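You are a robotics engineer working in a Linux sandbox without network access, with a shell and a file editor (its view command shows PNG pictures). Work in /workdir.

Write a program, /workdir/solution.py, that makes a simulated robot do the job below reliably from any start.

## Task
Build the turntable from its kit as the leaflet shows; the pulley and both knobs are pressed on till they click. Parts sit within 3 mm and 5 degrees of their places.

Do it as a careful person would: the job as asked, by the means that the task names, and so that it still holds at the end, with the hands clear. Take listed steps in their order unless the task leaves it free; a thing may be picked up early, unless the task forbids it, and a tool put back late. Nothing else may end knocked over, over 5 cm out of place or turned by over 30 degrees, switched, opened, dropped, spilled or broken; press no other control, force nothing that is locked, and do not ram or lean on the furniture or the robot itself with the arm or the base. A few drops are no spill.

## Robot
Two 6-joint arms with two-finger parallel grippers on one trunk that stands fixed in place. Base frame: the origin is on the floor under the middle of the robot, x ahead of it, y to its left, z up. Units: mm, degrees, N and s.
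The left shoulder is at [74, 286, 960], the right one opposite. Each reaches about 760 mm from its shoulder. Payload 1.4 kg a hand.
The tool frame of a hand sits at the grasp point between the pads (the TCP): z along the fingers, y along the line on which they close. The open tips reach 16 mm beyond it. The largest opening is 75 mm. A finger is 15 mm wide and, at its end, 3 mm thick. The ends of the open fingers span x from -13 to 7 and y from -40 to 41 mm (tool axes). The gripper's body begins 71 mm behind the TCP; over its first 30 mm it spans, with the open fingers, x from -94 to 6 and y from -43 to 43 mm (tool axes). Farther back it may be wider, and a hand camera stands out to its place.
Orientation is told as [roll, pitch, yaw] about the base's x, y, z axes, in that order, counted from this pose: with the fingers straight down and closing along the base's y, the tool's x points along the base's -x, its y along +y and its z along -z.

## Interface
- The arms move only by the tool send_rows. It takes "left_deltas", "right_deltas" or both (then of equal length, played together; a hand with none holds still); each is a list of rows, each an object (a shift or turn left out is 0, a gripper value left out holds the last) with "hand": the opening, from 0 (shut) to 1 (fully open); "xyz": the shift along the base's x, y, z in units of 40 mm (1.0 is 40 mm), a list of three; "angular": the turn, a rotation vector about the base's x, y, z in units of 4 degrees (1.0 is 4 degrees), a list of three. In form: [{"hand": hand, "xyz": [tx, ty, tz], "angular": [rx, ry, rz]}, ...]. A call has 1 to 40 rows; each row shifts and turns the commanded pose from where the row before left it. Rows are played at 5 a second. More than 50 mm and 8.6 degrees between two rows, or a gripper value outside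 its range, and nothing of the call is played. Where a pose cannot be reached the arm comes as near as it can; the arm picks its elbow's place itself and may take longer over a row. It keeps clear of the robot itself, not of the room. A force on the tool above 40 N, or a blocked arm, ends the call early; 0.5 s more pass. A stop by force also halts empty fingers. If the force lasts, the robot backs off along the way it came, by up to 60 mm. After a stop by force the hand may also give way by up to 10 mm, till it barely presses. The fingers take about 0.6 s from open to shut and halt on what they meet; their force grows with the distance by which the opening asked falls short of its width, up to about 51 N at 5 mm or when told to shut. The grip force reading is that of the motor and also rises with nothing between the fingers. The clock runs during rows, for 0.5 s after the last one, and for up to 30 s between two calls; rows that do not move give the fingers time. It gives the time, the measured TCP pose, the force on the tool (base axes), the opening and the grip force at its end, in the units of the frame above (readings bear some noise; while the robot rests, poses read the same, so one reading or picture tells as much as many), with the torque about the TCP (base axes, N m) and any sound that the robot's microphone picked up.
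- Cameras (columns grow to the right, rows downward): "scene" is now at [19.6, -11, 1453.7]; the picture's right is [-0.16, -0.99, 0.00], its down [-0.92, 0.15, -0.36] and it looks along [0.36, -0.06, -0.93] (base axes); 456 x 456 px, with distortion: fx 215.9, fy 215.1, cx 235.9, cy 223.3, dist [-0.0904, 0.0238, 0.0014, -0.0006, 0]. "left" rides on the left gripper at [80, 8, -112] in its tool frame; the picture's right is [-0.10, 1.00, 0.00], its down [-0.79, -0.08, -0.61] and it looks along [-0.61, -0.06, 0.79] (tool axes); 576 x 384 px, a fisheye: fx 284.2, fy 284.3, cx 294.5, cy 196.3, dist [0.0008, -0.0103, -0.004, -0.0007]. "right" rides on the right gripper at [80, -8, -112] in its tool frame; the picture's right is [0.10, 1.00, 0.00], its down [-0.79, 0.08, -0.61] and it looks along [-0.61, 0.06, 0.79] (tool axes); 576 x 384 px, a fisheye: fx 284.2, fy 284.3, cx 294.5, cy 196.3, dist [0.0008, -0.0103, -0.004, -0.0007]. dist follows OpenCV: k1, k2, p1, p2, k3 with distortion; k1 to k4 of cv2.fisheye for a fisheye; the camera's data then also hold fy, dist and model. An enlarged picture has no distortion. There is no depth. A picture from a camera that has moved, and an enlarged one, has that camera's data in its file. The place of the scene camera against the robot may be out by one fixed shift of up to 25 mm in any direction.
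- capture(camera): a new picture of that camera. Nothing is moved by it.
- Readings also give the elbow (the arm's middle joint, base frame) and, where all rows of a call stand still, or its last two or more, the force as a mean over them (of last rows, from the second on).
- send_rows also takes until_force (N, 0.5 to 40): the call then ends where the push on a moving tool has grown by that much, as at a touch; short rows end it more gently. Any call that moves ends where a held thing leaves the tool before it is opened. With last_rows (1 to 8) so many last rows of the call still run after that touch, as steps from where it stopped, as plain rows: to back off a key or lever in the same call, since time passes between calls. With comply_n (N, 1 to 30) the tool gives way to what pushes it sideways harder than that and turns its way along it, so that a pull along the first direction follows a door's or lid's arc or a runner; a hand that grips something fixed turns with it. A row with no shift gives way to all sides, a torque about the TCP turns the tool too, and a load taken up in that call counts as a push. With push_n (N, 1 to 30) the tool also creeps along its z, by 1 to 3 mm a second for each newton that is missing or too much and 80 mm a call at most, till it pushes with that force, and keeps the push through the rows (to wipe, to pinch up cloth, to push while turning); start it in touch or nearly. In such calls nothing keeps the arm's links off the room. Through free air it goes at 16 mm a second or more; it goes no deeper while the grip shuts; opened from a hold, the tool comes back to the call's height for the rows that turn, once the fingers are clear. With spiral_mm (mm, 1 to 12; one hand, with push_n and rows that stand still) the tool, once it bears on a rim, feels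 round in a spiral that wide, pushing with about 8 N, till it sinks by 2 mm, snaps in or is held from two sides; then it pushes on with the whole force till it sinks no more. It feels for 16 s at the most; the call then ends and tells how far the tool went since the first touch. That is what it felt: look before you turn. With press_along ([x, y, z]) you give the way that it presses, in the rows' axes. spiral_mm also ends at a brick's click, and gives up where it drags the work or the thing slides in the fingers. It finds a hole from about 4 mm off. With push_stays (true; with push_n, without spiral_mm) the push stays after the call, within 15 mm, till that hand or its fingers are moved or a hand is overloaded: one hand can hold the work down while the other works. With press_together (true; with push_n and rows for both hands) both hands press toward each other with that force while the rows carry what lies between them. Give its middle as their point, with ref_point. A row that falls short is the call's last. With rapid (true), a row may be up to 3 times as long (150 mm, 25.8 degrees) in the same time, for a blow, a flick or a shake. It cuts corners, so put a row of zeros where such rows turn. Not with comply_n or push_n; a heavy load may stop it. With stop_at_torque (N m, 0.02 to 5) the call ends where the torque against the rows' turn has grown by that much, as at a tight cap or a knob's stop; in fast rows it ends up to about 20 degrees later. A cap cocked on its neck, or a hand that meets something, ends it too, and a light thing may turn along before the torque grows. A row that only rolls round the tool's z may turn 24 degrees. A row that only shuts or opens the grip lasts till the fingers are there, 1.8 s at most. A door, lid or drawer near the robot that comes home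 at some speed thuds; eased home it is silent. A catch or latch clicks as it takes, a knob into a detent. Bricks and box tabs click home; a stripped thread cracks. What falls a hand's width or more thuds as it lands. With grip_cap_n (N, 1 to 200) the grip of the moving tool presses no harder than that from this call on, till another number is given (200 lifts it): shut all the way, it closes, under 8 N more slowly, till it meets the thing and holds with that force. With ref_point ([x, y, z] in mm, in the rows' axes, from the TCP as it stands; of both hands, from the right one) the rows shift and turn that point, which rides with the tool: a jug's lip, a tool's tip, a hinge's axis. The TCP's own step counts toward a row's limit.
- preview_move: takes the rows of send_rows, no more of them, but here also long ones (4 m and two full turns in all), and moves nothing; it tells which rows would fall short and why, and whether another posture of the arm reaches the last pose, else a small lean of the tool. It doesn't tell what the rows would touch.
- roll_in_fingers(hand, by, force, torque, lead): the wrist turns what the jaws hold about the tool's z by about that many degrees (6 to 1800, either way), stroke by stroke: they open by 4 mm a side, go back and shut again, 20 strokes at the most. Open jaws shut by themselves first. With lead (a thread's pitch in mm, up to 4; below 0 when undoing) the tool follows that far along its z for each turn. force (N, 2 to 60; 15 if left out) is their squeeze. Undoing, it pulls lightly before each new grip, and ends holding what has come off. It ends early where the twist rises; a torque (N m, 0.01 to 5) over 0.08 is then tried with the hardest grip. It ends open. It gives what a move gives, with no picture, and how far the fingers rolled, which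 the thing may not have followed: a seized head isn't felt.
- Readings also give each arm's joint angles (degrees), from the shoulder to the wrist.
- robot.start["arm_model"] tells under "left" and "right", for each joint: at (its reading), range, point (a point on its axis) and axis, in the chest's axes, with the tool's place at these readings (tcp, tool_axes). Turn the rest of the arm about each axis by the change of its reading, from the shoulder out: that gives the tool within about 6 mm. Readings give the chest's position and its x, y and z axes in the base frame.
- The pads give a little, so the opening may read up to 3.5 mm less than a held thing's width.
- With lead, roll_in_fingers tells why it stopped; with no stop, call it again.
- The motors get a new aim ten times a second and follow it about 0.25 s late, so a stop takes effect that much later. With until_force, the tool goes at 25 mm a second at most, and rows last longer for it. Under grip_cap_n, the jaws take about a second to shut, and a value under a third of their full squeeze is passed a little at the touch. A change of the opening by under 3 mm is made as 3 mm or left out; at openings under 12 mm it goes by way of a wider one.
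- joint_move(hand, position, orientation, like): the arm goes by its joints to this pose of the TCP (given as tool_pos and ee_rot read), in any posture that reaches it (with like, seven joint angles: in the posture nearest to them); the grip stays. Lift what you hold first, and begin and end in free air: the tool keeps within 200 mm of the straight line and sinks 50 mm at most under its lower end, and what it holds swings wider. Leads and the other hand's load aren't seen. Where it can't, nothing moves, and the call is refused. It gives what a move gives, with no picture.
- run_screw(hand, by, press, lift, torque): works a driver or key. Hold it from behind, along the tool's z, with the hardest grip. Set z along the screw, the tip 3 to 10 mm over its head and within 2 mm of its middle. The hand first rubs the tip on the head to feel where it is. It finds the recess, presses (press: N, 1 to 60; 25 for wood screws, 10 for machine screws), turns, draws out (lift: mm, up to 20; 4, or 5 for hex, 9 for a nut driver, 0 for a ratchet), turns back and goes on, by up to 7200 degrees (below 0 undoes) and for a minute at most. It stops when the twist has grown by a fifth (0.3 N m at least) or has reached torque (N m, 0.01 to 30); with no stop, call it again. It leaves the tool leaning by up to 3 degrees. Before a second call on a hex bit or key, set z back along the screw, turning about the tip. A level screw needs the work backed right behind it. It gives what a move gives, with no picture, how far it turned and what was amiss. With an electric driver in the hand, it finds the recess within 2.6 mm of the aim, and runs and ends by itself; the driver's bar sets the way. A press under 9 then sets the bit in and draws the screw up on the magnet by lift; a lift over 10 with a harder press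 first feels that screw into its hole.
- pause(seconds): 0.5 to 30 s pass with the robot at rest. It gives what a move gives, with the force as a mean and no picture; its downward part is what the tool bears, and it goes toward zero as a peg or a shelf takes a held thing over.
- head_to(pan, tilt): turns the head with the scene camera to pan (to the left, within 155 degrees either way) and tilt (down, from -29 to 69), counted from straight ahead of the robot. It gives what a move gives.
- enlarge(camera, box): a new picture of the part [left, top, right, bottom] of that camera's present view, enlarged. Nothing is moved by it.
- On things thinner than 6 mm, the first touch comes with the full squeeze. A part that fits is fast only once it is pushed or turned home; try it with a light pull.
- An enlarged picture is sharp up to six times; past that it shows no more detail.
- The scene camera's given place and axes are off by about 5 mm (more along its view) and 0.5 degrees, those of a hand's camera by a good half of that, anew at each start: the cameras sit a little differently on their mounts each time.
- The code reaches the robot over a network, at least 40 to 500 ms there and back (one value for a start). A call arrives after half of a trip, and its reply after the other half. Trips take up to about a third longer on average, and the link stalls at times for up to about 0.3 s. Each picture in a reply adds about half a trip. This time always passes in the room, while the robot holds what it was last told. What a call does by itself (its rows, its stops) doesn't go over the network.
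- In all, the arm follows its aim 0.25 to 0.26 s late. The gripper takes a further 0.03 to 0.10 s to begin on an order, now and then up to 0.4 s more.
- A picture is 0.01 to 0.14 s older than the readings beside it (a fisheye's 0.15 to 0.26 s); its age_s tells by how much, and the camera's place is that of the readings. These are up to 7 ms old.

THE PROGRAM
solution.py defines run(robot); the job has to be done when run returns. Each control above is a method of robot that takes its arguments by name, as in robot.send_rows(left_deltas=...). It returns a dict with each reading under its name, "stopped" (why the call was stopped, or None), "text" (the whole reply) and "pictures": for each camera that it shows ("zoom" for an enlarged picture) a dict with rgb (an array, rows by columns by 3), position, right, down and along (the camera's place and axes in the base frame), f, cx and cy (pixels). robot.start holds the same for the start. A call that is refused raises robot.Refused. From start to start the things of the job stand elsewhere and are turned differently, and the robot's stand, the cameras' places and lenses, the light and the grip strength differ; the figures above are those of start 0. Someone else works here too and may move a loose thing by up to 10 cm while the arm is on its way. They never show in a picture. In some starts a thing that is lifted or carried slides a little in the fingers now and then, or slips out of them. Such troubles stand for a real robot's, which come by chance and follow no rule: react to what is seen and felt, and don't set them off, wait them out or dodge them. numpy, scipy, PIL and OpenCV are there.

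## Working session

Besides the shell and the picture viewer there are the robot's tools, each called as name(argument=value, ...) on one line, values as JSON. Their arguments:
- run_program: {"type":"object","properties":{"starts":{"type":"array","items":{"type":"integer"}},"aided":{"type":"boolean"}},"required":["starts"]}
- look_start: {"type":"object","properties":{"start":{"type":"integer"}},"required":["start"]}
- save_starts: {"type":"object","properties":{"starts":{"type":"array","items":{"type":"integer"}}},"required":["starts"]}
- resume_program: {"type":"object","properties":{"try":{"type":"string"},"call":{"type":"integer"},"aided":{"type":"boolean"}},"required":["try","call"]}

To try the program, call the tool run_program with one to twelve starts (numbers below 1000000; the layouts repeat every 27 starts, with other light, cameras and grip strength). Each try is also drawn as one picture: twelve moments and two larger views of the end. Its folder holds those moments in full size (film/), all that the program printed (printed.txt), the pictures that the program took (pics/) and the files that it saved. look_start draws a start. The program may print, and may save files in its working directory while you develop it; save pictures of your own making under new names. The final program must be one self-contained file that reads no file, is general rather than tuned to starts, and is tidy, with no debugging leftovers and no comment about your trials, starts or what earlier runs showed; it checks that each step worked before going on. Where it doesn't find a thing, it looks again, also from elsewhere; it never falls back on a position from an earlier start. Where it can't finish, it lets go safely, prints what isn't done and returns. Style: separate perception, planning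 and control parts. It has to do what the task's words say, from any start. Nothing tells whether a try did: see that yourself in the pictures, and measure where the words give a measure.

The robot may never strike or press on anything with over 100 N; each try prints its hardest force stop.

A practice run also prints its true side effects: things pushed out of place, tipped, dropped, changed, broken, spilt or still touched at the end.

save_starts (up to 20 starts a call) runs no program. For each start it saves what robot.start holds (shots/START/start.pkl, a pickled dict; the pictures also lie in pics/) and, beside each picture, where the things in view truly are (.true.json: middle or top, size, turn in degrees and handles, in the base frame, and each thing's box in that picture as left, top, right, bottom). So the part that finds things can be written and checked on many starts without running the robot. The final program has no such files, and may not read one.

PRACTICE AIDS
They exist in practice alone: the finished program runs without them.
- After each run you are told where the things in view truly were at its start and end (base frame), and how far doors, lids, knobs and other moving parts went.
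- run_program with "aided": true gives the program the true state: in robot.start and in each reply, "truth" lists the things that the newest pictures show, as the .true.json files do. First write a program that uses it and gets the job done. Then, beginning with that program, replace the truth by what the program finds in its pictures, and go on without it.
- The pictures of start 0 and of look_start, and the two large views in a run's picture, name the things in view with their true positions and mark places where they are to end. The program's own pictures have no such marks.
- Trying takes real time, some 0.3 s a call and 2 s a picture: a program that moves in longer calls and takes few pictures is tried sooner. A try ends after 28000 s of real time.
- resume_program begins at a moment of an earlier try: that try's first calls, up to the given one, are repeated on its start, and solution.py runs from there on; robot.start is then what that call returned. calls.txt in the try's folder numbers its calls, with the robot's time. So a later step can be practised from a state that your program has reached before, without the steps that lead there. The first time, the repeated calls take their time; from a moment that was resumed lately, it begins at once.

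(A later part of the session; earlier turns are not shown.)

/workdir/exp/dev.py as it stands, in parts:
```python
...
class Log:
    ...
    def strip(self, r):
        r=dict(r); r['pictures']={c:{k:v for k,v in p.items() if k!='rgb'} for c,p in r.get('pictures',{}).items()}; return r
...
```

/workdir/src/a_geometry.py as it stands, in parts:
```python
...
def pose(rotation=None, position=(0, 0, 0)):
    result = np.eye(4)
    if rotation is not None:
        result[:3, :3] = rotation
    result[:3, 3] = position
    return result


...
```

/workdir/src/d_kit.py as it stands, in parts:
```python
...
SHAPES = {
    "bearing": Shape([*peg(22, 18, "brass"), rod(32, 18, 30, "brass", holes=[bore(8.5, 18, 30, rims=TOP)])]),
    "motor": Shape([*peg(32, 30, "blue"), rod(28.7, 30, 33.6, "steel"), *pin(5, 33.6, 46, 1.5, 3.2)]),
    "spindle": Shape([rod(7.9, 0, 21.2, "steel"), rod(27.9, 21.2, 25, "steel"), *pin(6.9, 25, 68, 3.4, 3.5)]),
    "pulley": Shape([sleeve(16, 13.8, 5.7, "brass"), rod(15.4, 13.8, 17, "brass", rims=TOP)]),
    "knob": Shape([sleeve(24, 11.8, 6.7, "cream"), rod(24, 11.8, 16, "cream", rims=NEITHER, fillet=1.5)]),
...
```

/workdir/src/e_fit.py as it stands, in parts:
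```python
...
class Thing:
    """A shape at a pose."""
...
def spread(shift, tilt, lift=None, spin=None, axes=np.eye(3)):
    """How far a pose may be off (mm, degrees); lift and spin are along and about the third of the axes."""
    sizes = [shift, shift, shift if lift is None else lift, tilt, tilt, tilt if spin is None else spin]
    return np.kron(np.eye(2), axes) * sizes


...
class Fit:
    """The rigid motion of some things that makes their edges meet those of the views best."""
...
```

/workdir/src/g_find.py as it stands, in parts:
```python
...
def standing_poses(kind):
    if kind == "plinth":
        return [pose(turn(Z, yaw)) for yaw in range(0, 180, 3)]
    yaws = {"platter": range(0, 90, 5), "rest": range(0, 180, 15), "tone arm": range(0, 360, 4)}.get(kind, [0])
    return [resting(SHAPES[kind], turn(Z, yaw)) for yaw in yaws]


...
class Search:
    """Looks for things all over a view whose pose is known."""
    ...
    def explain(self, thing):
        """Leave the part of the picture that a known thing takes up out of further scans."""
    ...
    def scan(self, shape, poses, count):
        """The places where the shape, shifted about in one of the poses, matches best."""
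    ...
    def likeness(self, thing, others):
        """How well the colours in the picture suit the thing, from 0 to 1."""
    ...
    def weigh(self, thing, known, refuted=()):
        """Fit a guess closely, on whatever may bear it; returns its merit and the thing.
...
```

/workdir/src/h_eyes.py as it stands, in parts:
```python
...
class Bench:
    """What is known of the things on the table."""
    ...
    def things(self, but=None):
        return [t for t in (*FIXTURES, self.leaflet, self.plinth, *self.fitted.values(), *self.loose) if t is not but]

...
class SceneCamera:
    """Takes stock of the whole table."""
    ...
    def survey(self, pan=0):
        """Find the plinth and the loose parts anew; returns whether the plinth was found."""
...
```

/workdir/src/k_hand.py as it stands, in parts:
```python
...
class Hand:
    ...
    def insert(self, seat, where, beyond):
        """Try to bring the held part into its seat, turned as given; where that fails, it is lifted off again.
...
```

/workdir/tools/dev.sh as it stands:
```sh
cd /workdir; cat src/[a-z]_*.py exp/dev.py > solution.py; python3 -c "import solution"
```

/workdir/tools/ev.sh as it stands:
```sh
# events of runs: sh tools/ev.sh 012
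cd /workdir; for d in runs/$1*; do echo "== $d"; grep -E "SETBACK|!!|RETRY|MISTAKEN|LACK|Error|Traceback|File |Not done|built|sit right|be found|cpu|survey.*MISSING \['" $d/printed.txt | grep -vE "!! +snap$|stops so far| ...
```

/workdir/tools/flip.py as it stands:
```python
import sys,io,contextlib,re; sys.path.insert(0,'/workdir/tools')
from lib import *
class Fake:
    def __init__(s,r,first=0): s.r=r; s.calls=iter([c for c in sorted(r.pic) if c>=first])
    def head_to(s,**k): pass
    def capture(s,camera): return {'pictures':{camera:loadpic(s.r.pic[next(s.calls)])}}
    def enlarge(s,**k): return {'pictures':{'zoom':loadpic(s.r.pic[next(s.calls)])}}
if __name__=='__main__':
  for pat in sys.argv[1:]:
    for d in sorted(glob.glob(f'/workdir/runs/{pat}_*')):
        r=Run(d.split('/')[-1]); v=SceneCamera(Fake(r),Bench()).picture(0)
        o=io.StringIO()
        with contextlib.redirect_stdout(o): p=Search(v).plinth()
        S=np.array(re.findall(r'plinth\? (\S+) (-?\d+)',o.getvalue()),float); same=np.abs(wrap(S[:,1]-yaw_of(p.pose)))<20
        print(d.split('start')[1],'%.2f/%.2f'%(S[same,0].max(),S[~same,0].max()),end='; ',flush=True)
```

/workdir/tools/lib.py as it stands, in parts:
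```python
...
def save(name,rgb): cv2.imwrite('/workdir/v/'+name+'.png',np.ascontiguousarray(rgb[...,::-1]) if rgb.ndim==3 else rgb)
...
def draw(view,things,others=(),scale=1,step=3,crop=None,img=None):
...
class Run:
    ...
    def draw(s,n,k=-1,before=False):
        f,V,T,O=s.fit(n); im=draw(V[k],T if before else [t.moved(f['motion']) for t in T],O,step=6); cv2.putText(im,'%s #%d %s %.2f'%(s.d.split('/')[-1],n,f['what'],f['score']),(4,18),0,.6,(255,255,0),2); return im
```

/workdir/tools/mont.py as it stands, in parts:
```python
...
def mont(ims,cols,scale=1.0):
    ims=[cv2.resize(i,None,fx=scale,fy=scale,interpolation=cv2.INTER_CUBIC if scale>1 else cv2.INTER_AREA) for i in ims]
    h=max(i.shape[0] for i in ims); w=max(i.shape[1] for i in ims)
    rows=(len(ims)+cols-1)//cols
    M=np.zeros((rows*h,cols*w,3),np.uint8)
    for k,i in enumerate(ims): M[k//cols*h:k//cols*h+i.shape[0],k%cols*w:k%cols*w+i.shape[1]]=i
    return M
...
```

```bash
cd /workdir && sh tools/dev.sh; for d in runs/025_*; do echo == $d; grep "FAKE\|SETBACK\|Traceback\|MISSING \['\|RETRY" $d/printed.txt | grep -v "SETBACK fake\|SEARCH" | sed 's/survey.*MISSING/survey MISSING/; s/  */ /g' | cut -c1-100 | head -14; done
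```

```text
== runs/025_start100
 49 91 FAKE DROP bearing 5 18 [-132.4 -133.8 123.2]
 202 300 FAKE DROP spindle 5 24 [ 154.6 -293.3 132.9]
 274 398 SETBACK the spindle can't be made out in the fingers
 305 435 survey MISSING ['spindle']
 372 550 FAKE DROP pulley 4 16 [145.9 -76.2 118. ]
 447 651 FAKE DROP knob 1 42 [-107.1 -435.9 95.6]
 528 750 FAKE DROP knob 4 19 [ 126.9 -144.9 102.4]
 605 846 FAKE DROP idler 12 24 [123.9 -54.4 124.8]
 678 952 FAKE DROP platter 4 32 [-68. 290.2 146. ]
 790 1105 FAKE DROP rest 2 13 [ 13.8 -264.3 113.6]
 897 1236 FAKE DROP tone arm 18 28 [ 41. -136.6 143.6]
== runs/025_start101
 52 94 FAKE DROP bearing 1 26 [ -55.9 -323.6 111.5]
 138 201 FAKE DROP motor 22 28 [-163. -125.9 78.5]
 354 498 FAKE DROP knob 4 38 [-204.4 -207.9 117.4]
 425 595 RETRY tone knob
 471 688 FAKE DROP knob 6 25 [-187.6 -158.3 117.3]
 488 704 survey MISSING ['knob']
 519 785 SETBACK the fingers didn't close on the knob
 534 798 survey MISSING ['knob']
 540 846 SETBACK the knob isn't where it was seen
 554 860 survey MISSING ['knob']
 582 979 SETBACK the knob can't be gripped where it seems to be
 595 991 survey MISSING ['knob']
 714 1480 SETBACK the knob isn't where it was seen
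 728 1496 survey MISSING ['knob']
== runs/025_start88
 57 111 FAKE DROP bearing 1 47 [ -93.8 -485.4 100.3]
 73 124 survey MISSING ['bearing']
 251 880 SETBACK the fingers didn't close on the bearing
 265 891 survey MISSING ['bearing']
 286 998 SETBACK the bearing isn't where it was seen
 301 1018 survey MISSING ['bearing']
 304 1042 SETBACK the bearing can't be gripped where it seems to be
 317 1055 survey MISSING ['bearing']
 347 1195 SETBACK the bearing can't be gripped where it seems to be
 360 1209 survey MISSING ['bearing']
 382 1322 SETBACK the bearing is no longer where it was
 396 1335 survey MISSING ['bearing']
== runs/025_start95
 14 8 survey MISSING ['motor']
 49 96 FAKE DROP bearing 1 18 [ -54.9 -280.1 104.6]
 65 109 survey MISSING ['motor']
 161 265 survey MISSING ['motor']
== runs/025_start96
 38 70 SETBACK the bearing isn't where it was seen
 162 201 FAKE DROP spindle 3 16 [ 36.4 -175. 135.2]
 181 238 SETBACK the spindle isn't where it was seen
 196 251 survey MISSING ['spindle']
 260 343 SETBACK the pulley slipped out of the fingers
 296 392 FAKE DROP pulley 3 20 [ 164.7 -194.6 117.7]
 369 484 FAKE DROP knob 4 53 [-142.3 -429.2 144.5]
 519 661 FAKE DROP platter 5 20 [-138.5 297.2 145.1]
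 592 744 FAKE DROP mat 4 23 [137. 332.9 149.9]
 803 957 SETBACK the weight slipped out of the fingers
 875 1032 FAKE DROP ring 3 22 [-180.7 -206.7 137.8]
== runs/025_start97
 49 90 FAKE DROP bearing 2 17 [ -89.5 -196.2 106.3]
 148 222 SETBACK the motor can't be made out in the fingers
 273 417 FAKE DROP spindle 8 22 [ -61.7 -211.6 149.2]
 427 618 FAKE DROP knob 5 29 [ 153.2 -229.2 127.9]
 507 727 FAKE DROP knob 4 49 [-121.4 -466.4 96.3]
 581 827 FAKE DROP idler 1 26 [ -58.9 -294.4 93.2]
 648 924 FAKE DROP platter 5 28 [-60. 300. 145.5]
 723 1017 FAKE DROP mat 18 23 [-32.2 40.6 151.1]
 738 1029 survey MISSING ['mat']
 831 1329 SETBACK the right hand didn't get where it was to go
 844 1335 survey MISSING ['mat']
 944 1656 SETBACK the right hand didn't get where it was to go
 957 1661 survey MISSING ['mat']
== runs/025_start98
 52 105 FAKE DROP bearing 3 17 [ -34.5 -264.4 108.1]
 125 228 FAKE DROP motor 2 21 [ 132.8 -136.3 129.5]
 274 446 FAKE DROP pulley 5 18 [ -89.4 -193.9 116.3]
 354 561 FAKE DROP knob 4 20 [ -69.3 -386. 106.2]
 426 670 FAKE DROP knob 6 14 [-106.5 -187.5 75.7]
 513 819 FAKE DROP idler 6 28 [ 105.9 -420.4 123.5]
 528 831 survey MISSING ['idler']
== runs/025_start99
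 228 312 FAKE DROP knob 2 37 [ -34.1 -428.2 120.8]
 298 409 FAKE DROP knob 4 15 [ -75.4 -246.3 98.8]
 371 503 FAKE DROP idler 5 24 [-171.3 -176.5 129.7]
 443 611 FAKE DROP platter 6 21 [-121.6 288.9 151.7]
 516 712 FAKE DROP mat 5 21 [138.7 289.9 151.4]
 614 841 FAKE DROP rest 5 12 [ -13.8 -163.5 118.5]
 701 971 FAKE DROP pillar 3 27 [ 186.1 -322.9 66.5]
 817 1150 FAKE DROP tone arm 3 29 [ 66.6 -242.8 140.8]
 870 1222 RETRY tone arm
 950 1321 FAKE DROP ring 1 19 [ -16.6 -333.9 94.6]
```

```bash
cd /workdir && grep "survey\|SEARCH" runs/025_start95/printed.txt | sed 's/  */ /g' | cut -c1-420 | head -3; grep SEARCH runs/025_start95/printed.txt | awk '{print $1,$4,$5,$6}' | tr '\n' ';'; cat > tools/t_miss.py <<'E'
import sys; sys.path.insert(0,'/workdir/tools')
from flip import *
r=Run(sys.argv[1]); kind=sys.argv[2]; at=np.array([float(sys.argv[3]),float(sys.argv[4]),0])
b=Bench(); c=SceneCamera(Fake(r),b); c.survey(0); v=c.view
S=Search(v); known=b.things()[:4]
for t in known[1:]: S.explain(t)
g=Thing(SHAPES[kind],pose(None,at),kind); m,t=S.weigh(g,known); print('merit',m,t.pose[:3,3],'like',S.likeness(t,known),'fit',Fit([v],[t],spread(.3,.3),known,step=2.5).score)
print([p[:3,3].round() for p in S.scan(SHAPES[kind],standing_poses(kind),3)])
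save('a',mont([cv2.resize(v.rgb,(1100,600)),cv2.resize(draw(v,[t],known,scale=4,crop=75),(600,600))][1:]+[cv2.resize(v.rgb,(600,600))],2))
E
OMP_NUM_THREADS=1 python tools/t_miss.py 025_start95 motor -184 -28
```

```text
 14 8 survey True 22s [48.1 -6.9 0. ] t0.0 99.7 mat [163 295 7] t0 0.88; platter [-66 374 7] t0 0.80; bearing [ -49 -281 15] t0 0.79; idler [-185 -196 6] t2 0.80; spindle [-136 -115 34] t1 0.78; rest [ 15 -270 34] t1 0.77; tone arm [ 101 -303 12] t1 0.68; weight [-166 -366 13] t1 0.75; pulley [-154 -75 9] t1 0.65; knob [ 175 -286 8] t3 0.62; knob [ -26 -449 4] t28 0.78; ring [-174 -25 11] t24 0.61; pillar [ 174 -346 
 65 109 survey True 20s [48.1 -6.9 0. ] t0.0 99.7 mat [163 295 8] t0 0.93; platter [-66 374 7] t0 0.86; spindle [-136 -115 34] t1 0.84; idler [-185 -196 6] t2 0.85; tone arm [ 101 -303 12] t1 0.75; weight [-166 -366 13] t1 0.81; knob [ -26 -449 4] t28 0.82; rest [ 15 -270 34] t1 0.77; pulley [-154 -75 9] t2 0.75; knob [ 175 -286 9] t3 0.68; ring [-174 -25 12] t24 0.65; bearing [ -80 -282 15] t79 0.68; pillar [ 174 -3
 161 265 survey True 14s [48.1 -6.9 0. ] t0.0 99.7 mat [163 295 8] t0 0.92; platter [-66 374 7] t0 0.86; spindle [-136 -115 34] t1 0.84; idler [-185 -196 6] t2 0.84; tone arm [ 101 -303 12] t1 0.74; knob [ -26 -449 5] t28 0.81; weight [-166 -366 13] t1 0.79; rest [ 15 -270 34] t1 0.76; pulley [-154 -75 9] t2 0.72; knob [ 175 -286 9] t3 0.67; ring [-174 -25 12] t24 0.66; pillar [ 174 -346 37] t1 0.62 MISSING ['motor']
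165 [160. -15. 26.];169 [118. 141. 26.];173 [ 58. -207.;177 [ 202. -375.;181 [ 172. -177.;185 [-14. 411. 6.];189 [-110. -171. 26.];194 [ -26. -303.;198 [ 28. -39.;202 [-86. 189. 26.];205 [-158. 423. 6.];209 [ 52. -387.;212 [-134. 21. 26.];217 [232. 417. 6.];221 [-146. -411. 6.];225 [-170. 273. 6.];229 [250. 231. 6.];233 [ 16. 267.;237 [100. 423. 6.];241 [16. 93. 26.];245 [-188. -267. 6.];248 [ 226. -447.;252 [-182. -87. 6.];256 [-188. 111. 6.];260 [ 10. -447.;263 [ 202. -285.;266 [-62. -87. 26.];271 [160. -15. 26.];275 [118. 141. 26.];279 [ 58. -207.;283 [ 202. -375.;287 [ 172. -177.;291 [-14. 411. 6.];295 [-110. -171. 26.];300 [ -26. -303.;304 [ 28. -39.;308 [-86. 189. 26.];311 [-158. 423. 6.];315 [ 52. -387.;318 [-134. 21. 26.];323 [232. 417. 6.];327 [-146. -411. 6.];331 [-170. 273. 6.];335 [250. 231. 6.];339 [ 16. 267.;343 [100. 423. 6.];347 [16. 93. 26.];351 [-188. -267. 6.];354 [ 226. -447.;358 [-182. -87. 6.];362 [-188. 111. 6.];366 [ 10. -447.;369 [ 202. -285.;372 [-62. -87. 26.];   plinth 0.8
merit 0.5530216641542014 [-184.13  -28.08    0.09] like 0.5886621420899892 fit 0.7148027834360072
[array([-184.,  -27.,    0.]), array([-140., -115.,    0.]), array([ 195., -356.,    0.])]
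```

View /workdir/v/a.png

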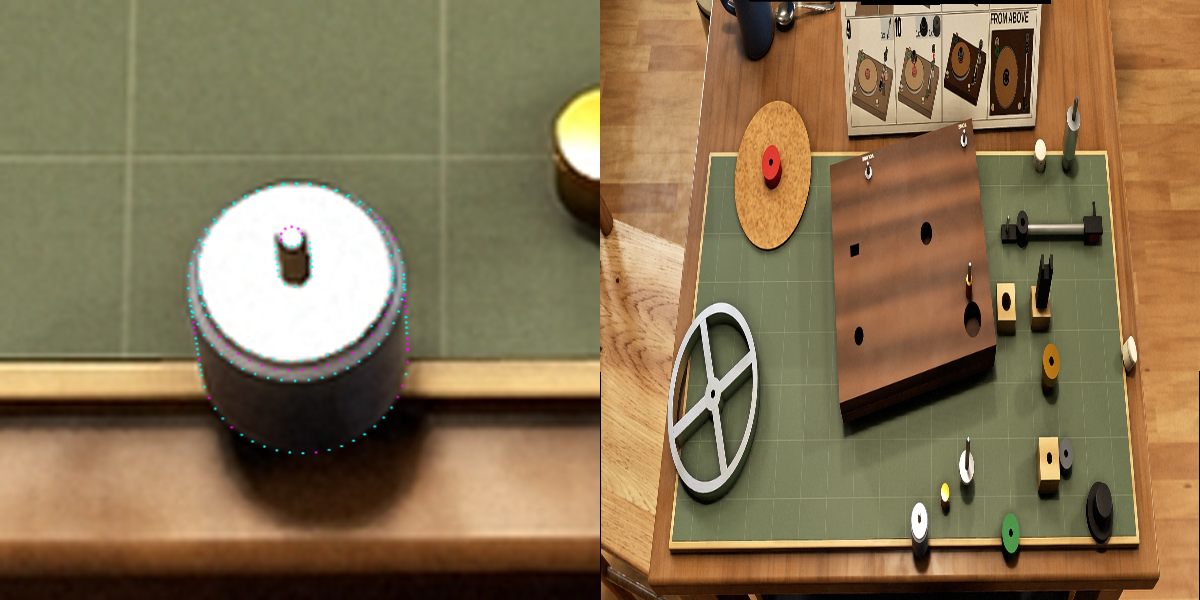

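```bash
cd /workdir && grep -n "^class Thing" -A50 src/c_shapes.py | head -70; grep -n "^def spots_to_search" -A45 src/i_plan.py; grep -n "^def lookout" -A22 src/i_plan.py; grep -n "^def vantage" -A22 src/i_plan.py; sed -n 1,30p src/i_plan.py
```

```text
366:def spots_to_search(bench, eye, radius):
367-    """The middles of patches that cover the table, first those that are hidden from the eye or in doubt."""
368-    spots = lattice(*TABLE_AREA, 12, 6).reshape(-1, 3)
369-    spots[bench.plinth.distance(spots + 20 * Z) < 0, 2] += DECK_Z
370-    things = [thing for thing in bench.things()[1:] if thing is not bench.leaflet]
371-    clear = np.min([thing.distance(spots + 3 * Z) for thing in things], 0) > 7
372-    spots = spots[clear & ~bench.leaflet.hides(eye, spots, 0)]
373-    weights = 0.02 + np.any([thing.hides(eye, spots, 3) for thing in things], 0)
374-    for thing in bench.refuted:
375-        weights += np.linalg.norm(spots - thing.middle, axis=1) < 25
376-    near = np.linalg.norm((spots[:, None] - spots[::3])[..., :2], axis=-1) < radius
377-    while (weights @ near).max() > 0.6:
378-        patch = near[:, (weights @ near).argmax()]
379-        yield (spots[patch & (weights > 0)].min(0) + spots[patch & (weights > 0)].max(0)) / 2
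380-        weights[patch] = 0
381-
382-
383-def lookout(model, mount, spot, obstacles):
384-    """The cost and the pose of a hand high up whose camera looks steeply down on a spot, past the fingers."""
385-    low, high = JOINT_LIMITS.T * (0.6, 0.9, 1, 0.9, 0.4, 0.9) + np.outer((18, -10), np.arange(6) == 2)
386-    hands = model.hand_at(np.random.default_rng(0).uniform(low, high, (150000, 6)))
387-    hands = hands[(np.abs(hands[:, 2, 3] - 190) < 50) & (hands[:, 2, 2] < -0.6)]
388-    cameras = hands @ mount
389-    sights = spot - cameras[:, :3, 3]
390-    aimed = (unit(sights) * (cameras[:, :3, :3] @ turn(X, 20)[:, 2])).sum(1)
391-    costs = 400 * (1 - aimed) + 12 * unit(sights)[:, 2] + np.abs(np.linalg.norm(sights, axis=1) - 330) / 40
392-    best = np.argsort(costs)[:300]
393-    costs = costs[best] + 5 * crowding(hands[best], np.full(len(best), FULL_GAP), obstacles, 3)
394-    return costs.min(), hands[best[costs.argmin()]]
383:def lookout(model, mount, spot, obstacles):
384-    """The cost and the pose of a hand high up whose camera looks steeply down on a spot, past the fingers."""
385-    low, high = JOINT_LIMITS.T * (0.6, 0.9, 1, 0.9, 0.4, 0.9) + np.outer((18, -10), np.arange(6) == 2)
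386-    hands = model.hand_at(np.random.default_rng(0).uniform(low, high, (150000, 6)))
387-    hands = hands[(np.abs(hands[:, 2, 3] - 190) < 50) & (hands[:, 2, 2] < -0.6)]
388-    cameras = hands @ mount
389-    sights = spot - cameras[:, :3, 3]
390-    aimed = (unit(sights) * (cameras[:, :3, :3] @ turn(X, 20)[:, 2])).sum(1)
391-    costs = 400 * (1 - aimed) + 12 * unit(sights)[:, 2] + np.abs(np.linalg.norm(sights, axis=1) - 330) / 40
392-    best = np.argsort(costs)[:300]
393-    costs = costs[best] + 5 * crowding(hands[best], np.full(len(best), FULL_GAP), obstacles, 3)
394-    return costs.min(), hands[best[costs.argmin()]]
358:def vantage(model, mount, part, grip, bench):
359-    """The lowest pose over a grip from which the hand's camera has a good view of the part."""
360-    goal = part.pose @ grip
361-    hands = [raised(model, goal, max(35, part.top + 30 - goal[2, 3]) + more) for more in range(0, 76, 15)]
362-    hidden = np.array([bench.hidden_share(part, (hand @ mount)[:3, 3]) for hand in hands])
363-    return hands[np.argmax(hidden < hidden.min() + 0.35)]
364-
365-
366-def spots_to_search(bench, eye, radius):
367-    """The middles of patches that cover the table, first those that are hidden from the eye or in doubt."""
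368-    spots = lattice(*TABLE_AREA, 12, 6).reshape(-1, 3)
369-    spots[bench.plinth.distance(spots + 20 * Z) < 0, 2] += DECK_Z
370-    things = [thing for thing in bench.things()[1:] if thing is not bench.leaflet]
371-    clear = np.min([thing.distance(spots + 3 * Z) for thing in things], 0) > 7
372-    spots = spots[clear & ~bench.leaflet.hides(eye, spots, 0)]
373-    weights = 0.02 + np.any([thing.hides(eye, spots, 3) for thing in things], 0)
374-    for thing in bench.refuted:
375-        weights += np.linalg.norm(spots - thing.middle, axis=1) < 25
376-    near = np.linalg.norm((spots[:, None] - spots[::3])[..., :2], axis=-1) < radius
377-    while (weights @ near).max() > 0.6:
378-        patch = near[:, (weights @ near).argmax()]
379-        yield (spots[patch & (weights > 0)].min(0) + spots[patch & (weights > 0)].max(0)) / 2
380-        weights[patch] = 0


# ============================================================================
# Planning: grips, routes and paths
# ============================================================================

# Where the pads may sit on a part: its width there, the place, the span of the gripped faces, the heights of the
# pads, the bearings of the hand, and a cost. The tone arm's hub turns in the fingers unless taken by its flats.
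Hold = namedtuple("Hold", "width place span heights bearings cost", defaults=[[0], 0])
HOLDS = {
    "bearing": [Hold(32, (0, 0), (18, 30), (24, 27, 28.5, 30))],
    "motor": [Hold(32, (0, 0), (0, 30), (16, 24, 27, 28.5, 30))],
    "spindle": [Hold(7, (0, 0), (25, 64), (36, 44, 52, 58))],
    "pulley": [Hold(16, (0, 0), (0, 17), (9, 11, 13))],
    "knob": [Hold(24, (0, 0), (0, 16), (9, 11, 13))],
    "idler": [Hold(32, (0, 0), (0, 11), (6, 9, 10, 11.5))],
    "platter": [Hold(12, (x, 0), (0, 14), (10, 12), (0, 180), 0.04 * x) for x in (28, 38, 50)],
    "mat": [Hold(38, (0, 0), (3, 15), (12.5, 14, 15))],
    "rest": [Hold(14, (0, 0), (18, 56), (38, 50)), Hold(22, (0, 0), (18, 68), (38, 50, 60), [90])],
    "pillar": [Hold(28, (0, 0), (18, 52), (23, 31, 39, 47)), Hold(16, (0, 0), (0, 16), [10])],
    "tone arm": [Hold(24, (0, 0), (0, 18), (10, 12.5, 17), (68, 112, 248, 292)),
                 Hold(24, (0, 0), (0, 18), (12.5, 17), (52, 90, 128, 232, 270, 308), 6),
                 Hold(9, (0, -42), (0, 18), (9.5, 11.5), (90, 270), 3)],
    "weight": [Hold(30, (0, 0), (8, 26), (18, 20, 22)), Hold(48, (0, 0), (0, 8), [5])],
    "ring": [Hold(26, (0, 0), (0, 14), (8, 10, 12))],
}
PINCH = np.array([0.0, 0.0, 9.5])       # the middle of the pads, in the hand's frame
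OPENING, LEAST_OPENING = 10.0, 7.0      # beyond a part's width
RIGHTS_ITSELF = {"knob": 30, "ring": 30, "idler": 30, "weight": 30, "pulley": 20, "motor": 18, "bearing": 10}
STOP_COST = 6.0
```

```bash
cd /workdir && grep -h -A48 "^class Thing" src/*.py; grep -n "merit\b" src/h_eyes.py src/l_job.py src/k_hand.py | head; sed -n 31,125p src/i_plan.py; python - <<'E'
import re,glob,numpy as np
M=[]
for f in sorted(glob.glob('runs/02[0-5]*/printed.txt')):
    l=[x for x in open(f) if 'survey True' in x][0]
    P=re.findall(r'([a-z ]+) \[[^\]]*\] t(\d+) ([\d.]+)',l)
    M+=[(float(m),n.strip(),t,f[5:18]) for n,t,m in P]
M.sort(); print(M[:22]); print(np.percentile([m[0] for m in M],[5,10,25,50]))
E
```

```text
class Thing:
    """A shape at a pose."""

    def __init__(self, shape, where, name=None):
        self.shape, self.pose, self.name = shape, where, name
        self.seen_from, self.confirmed = None, False

    @property
    def middle(self):
        return apply(self.pose, self.shape.middle)

    @property
    def top(self):
        return apply(self.pose, self.shape.skin)[:, 2].max()

    @property
    def bottom(self):
        return apply(self.pose, self.shape.skin)[:, 2].min()

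    def moved(self, motion):
        return Thing(self.shape, motion @ self.pose, self.name)

    def hides(self, eye, points, grow):
        back = inverse(self.pose)
        return self.shape.hides(apply(back, eye), apply(back, points), grow)

    def distance(self, points):
        return self.shape.distance(apply(inverse(self.pose), points))


class Outline:
    """The edges of some things that show in a view, as points with their normals in the picture."""

    def __init__(self, view, things, others=(), step=5.0):
        columns = []
        for thing in things:
            eye = apply(inverse(thing.pose), view.eye)
            spacing = step * max(norm(eye - thing.shape.middle), 100) / view.focal[0]
            spacing = 2 ** (round(2 * np.log2(max(spacing, thing.shape.radius / 130))) / 2)
            points, tangents, thin = thing.shape.edges(eye, spacing)
            points, tangents = apply(thing.pose, points), tangents @ thing.pose[:3, :3].T
            pixels, rays = view.project(points), unit(points - view.eye)
            grazing = thin & (rays[:, 2] > -0.25)
            keep = np.flatnonzero(view.holds(pixels, 3) & (rays @ view.pose[:3, 2] > 0.53) & ~grazing)
            if thing.shape.radius > 150:
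                keep = keep[np.unique(np.floor(pixels[keep] / (0.7 * step)) @ (1, 1e4), return_index=True)[1]]
            for other in [*things, *others]:
                if other is not thing and len(keep):
                    keep = keep[~other.hides(view.eye, points[keep], -0.3)]
src/h_eyes.py:157:        """Look for the missing parts round a spot, and take in guesses from that merit on."""
src/h_eyes.py:311:    return any(merit > max(merits[part.name] + 0.1, 0.45) for merit in merits.values())
src/l_job.py:103:        """Places to look at, and the merit asked of a find: twice over the table, then with an open mind."""
AWKWARD = 25.0                          # the cost of a pick from which on the usual grips are tweaked
TWEAK = np.array([1, 1.5, 1, 4, 12, 4])     # shifts and turns of a grip that each count as a flaw of one
WORST_FLAW = 20.0
LAX = 0.4                               # the share of the usual room that will do where there is little choice
LIFT = 25.0
HOVER = 12.0
STRAY, CLEARANCE = 0.35, 18.0           # how far a hand may get off its path: as a share of its way, and at most
ABOVE_PARTS = 105.0                     # the height at which an empty hand passes over any loose part

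Grips = namedtuple("Grips", "poses widths costs")
Leg = namedtuple("Leg", "cost side part grip width pinched flaw")


@cache
def grips_for(kind):
    """Poses of the hand in a part's frame. Thin parts that lie are taken with the very tips."""
    pitches = list(range(-70, 76, 5))
    if SHAPES[kind].radius < 60 and kind not in TWO_SIDED:
        pitches += [sign * pitch for sign in (1, -1) for pitch in (*range(80, 180, 10), 125, 135, 145)]
    grips = []
    for width, place, (low, high), heights, bearings, penalty in HOLDS[kind]:
        for height, bearing, pitch in product(heights, bearings, pitches):
            rotation = turn(Z, bearing) @ turn(Y, -pitch) @ FINGERS_DOWN
            for inset in (0, 3) if width <= 16 and kind not in SYMMETRY and 30 <= abs(pitch) <= 150 else (0,):
                point = np.array([*place, height if abs(pitch) <= 90 else low + high - height], float)
                point -= inset * np.sign(pitch) * turn(Z, bearing)[:, 0]
                cost = penalty + 0.3 * max(0, height + 6 - high) + 0.02 * height + 0.3 * inset
                grips.append((pose(rotation, point - rotation @ PINCH), width, cost))
    return Grips(*(np.array(column, float) for column in zip(*grips)))


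@cache
def equal_turns(step):
    return np.array([pose(turn(Z, yaw)) for yaw in range(0, 360, step)])


def hand_balls(hands, gaps):
    local = HAND_BALLS + np.multiply.outer(np.multiply.outer(gaps, HAND_SIDES / 2), Y)
    return local @ np.swapaxes(hands[..., :3, :3], -1, -2) + hands[..., None, :3, 3]


def distances(centres, reach, obstacles):
    """For each solid of the obstacles, the balls that come within their reach of it, and how near."""
    rows, balls = (index.ravel() for index in np.indices(centres.shape[:2]))
    centres = centres.reshape(-1, 3)
    for thing in obstacles:
        skin, near = apply(thing.pose, thing.shape.skin), np.arange(len(centres))
        for axis in (2, 1, 0):
            low, high = skin[:, axis].min(), skin[:, axis].max()
            near = near[np.abs(centres[near, axis] - (low + high) / 2) < (high - low) / 2 + reach[balls[near]]]
        local = apply(inverse(thing.pose), centres[near])
        for solid in thing.shape.solids if len(near) else ():
            yield rows[near], balls[near], solid.distance(local)


def crowding(hands, gaps, obstacles, strict=1.0):
    """The cost of hand poses for coming near things; the farther from the tips, the more room is wanted."""
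    margins = 1.4 + 0.04 * np.linalg.norm(HAND_BALLS - (0, 0, 15), axis=1)
    total = np.zeros(len(hands))
    for rows, balls, distance in distances(hand_balls(hands, gaps), HAND_RADII + 4 * margins, obstacles):
        room = np.full(len(hands), np.inf)
        np.minimum.at(room, rows, (distance - HAND_RADII[balls]) / margins[balls])
        cost = 8 * np.exp(-1.8 * np.maximum(room, -3)) + 60 * np.maximum(0.9 * strict - room, 0)
        total += np.where(room > 0.3 * strict, cost, np.inf)
    return total


def straining(model, hands, stroke, strict=1.0):
    """The cost of hand poses, and of rising from them, for coming near the end of the arm's reach."""
    posture, spare = model.posture_for(hands)
    risen, spare_risen = model.posture_for(shifted(hands, stroke * Z))
    spare = np.minimum(spare, spare_risen)
    within = np.flatnonzero(spare > 0)
    spare[within[model.balks_at(posture[within]) | model.balks_at(risen[within])]] = 0
    cost = 8 * np.exp(-np.abs(spare) / 2.8) + 8 * np.maximum(4 * strict - spare, 0) + (posture[..., 5] / 180) ** 2
    return np.where(spare > 1.5 * strict, cost, np.inf)


def turning(places, grips, hands):
    """For each place of a part, hand and grip, a measure from 0 to 1 of how far that hand has to turn."""
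    changes = [np.abs(places[:, None] @ grips - hand)[..., :3, :3].max((-1, -2)) for hand in hands.values()]
    return np.minimum(1, 3 * np.stack(changes, 1)) ** 2


def opening_for(hand, width, obstacles, most):
    """The widest opening for which there is room."""
    gaps = np.linspace(min(width + most, FULL_GAP), width + LEAST_OPENING, 8)
    costs = np.minimum(crowding(np.array([hand] * len(gaps)), gaps, obstacles, 0), 99)
    return gaps[np.argmax(costs <= min(costs[-1], 50) + 0.25)] if costs[-1] < 99 else gaps[-1]


class Router:
    """Plans how a part gets to its seat: by which hand and grip, and by way of which stops on the board.

    Tables of costs run over places of the part, hands, grips and the turns that leave the part the same.
[(0.47, 'bearing', '16', '021_start65/p'), (0.47, 'spindle', '105', '024_start94/p'), (0.48, 'weight', '3', '020_start80/p'), (0.49, 'spindle', '105', '021_start67/p'), (0.49, 'spindle', '2', '023_start76/p'), (0.5, 'spindle', '103', '023_start75/p'), (0.5, 'weight', '3', '020_start53/p'), (0.51, 'knob', '85', '024_start92/p'), (0.51, 'pillar', '0', '021_start60/p'), (0.52, 'bearing', '21', '020_start106/'), (0.52, 'pillar', '1', '024_start89/p'), (0.52, 'pulley', '89', '020_start79/p'), (0.53, 'knob', '84', '025_start97/p'), (0.53, 'knob', '85', '021_start65/p'), (0.53, 'motor', '0', '021_start60/p'), (0.54, 'knob', '4', '021_start61/p'), (0.55, 'bearing', '22', '020_start79/p'), (0.55, 'motor', '1', '024_start87/p'), (0.55, 'pillar', '0', '021_start66/p'), (0.55, 'pillar', '0', '024_start87/p'), (0.55, 'pulley', '3', '024_start86/p'), (0.56, 'knob', '85', '023_start70/p')]
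[0.58 0.62 0.67 0.73]
```

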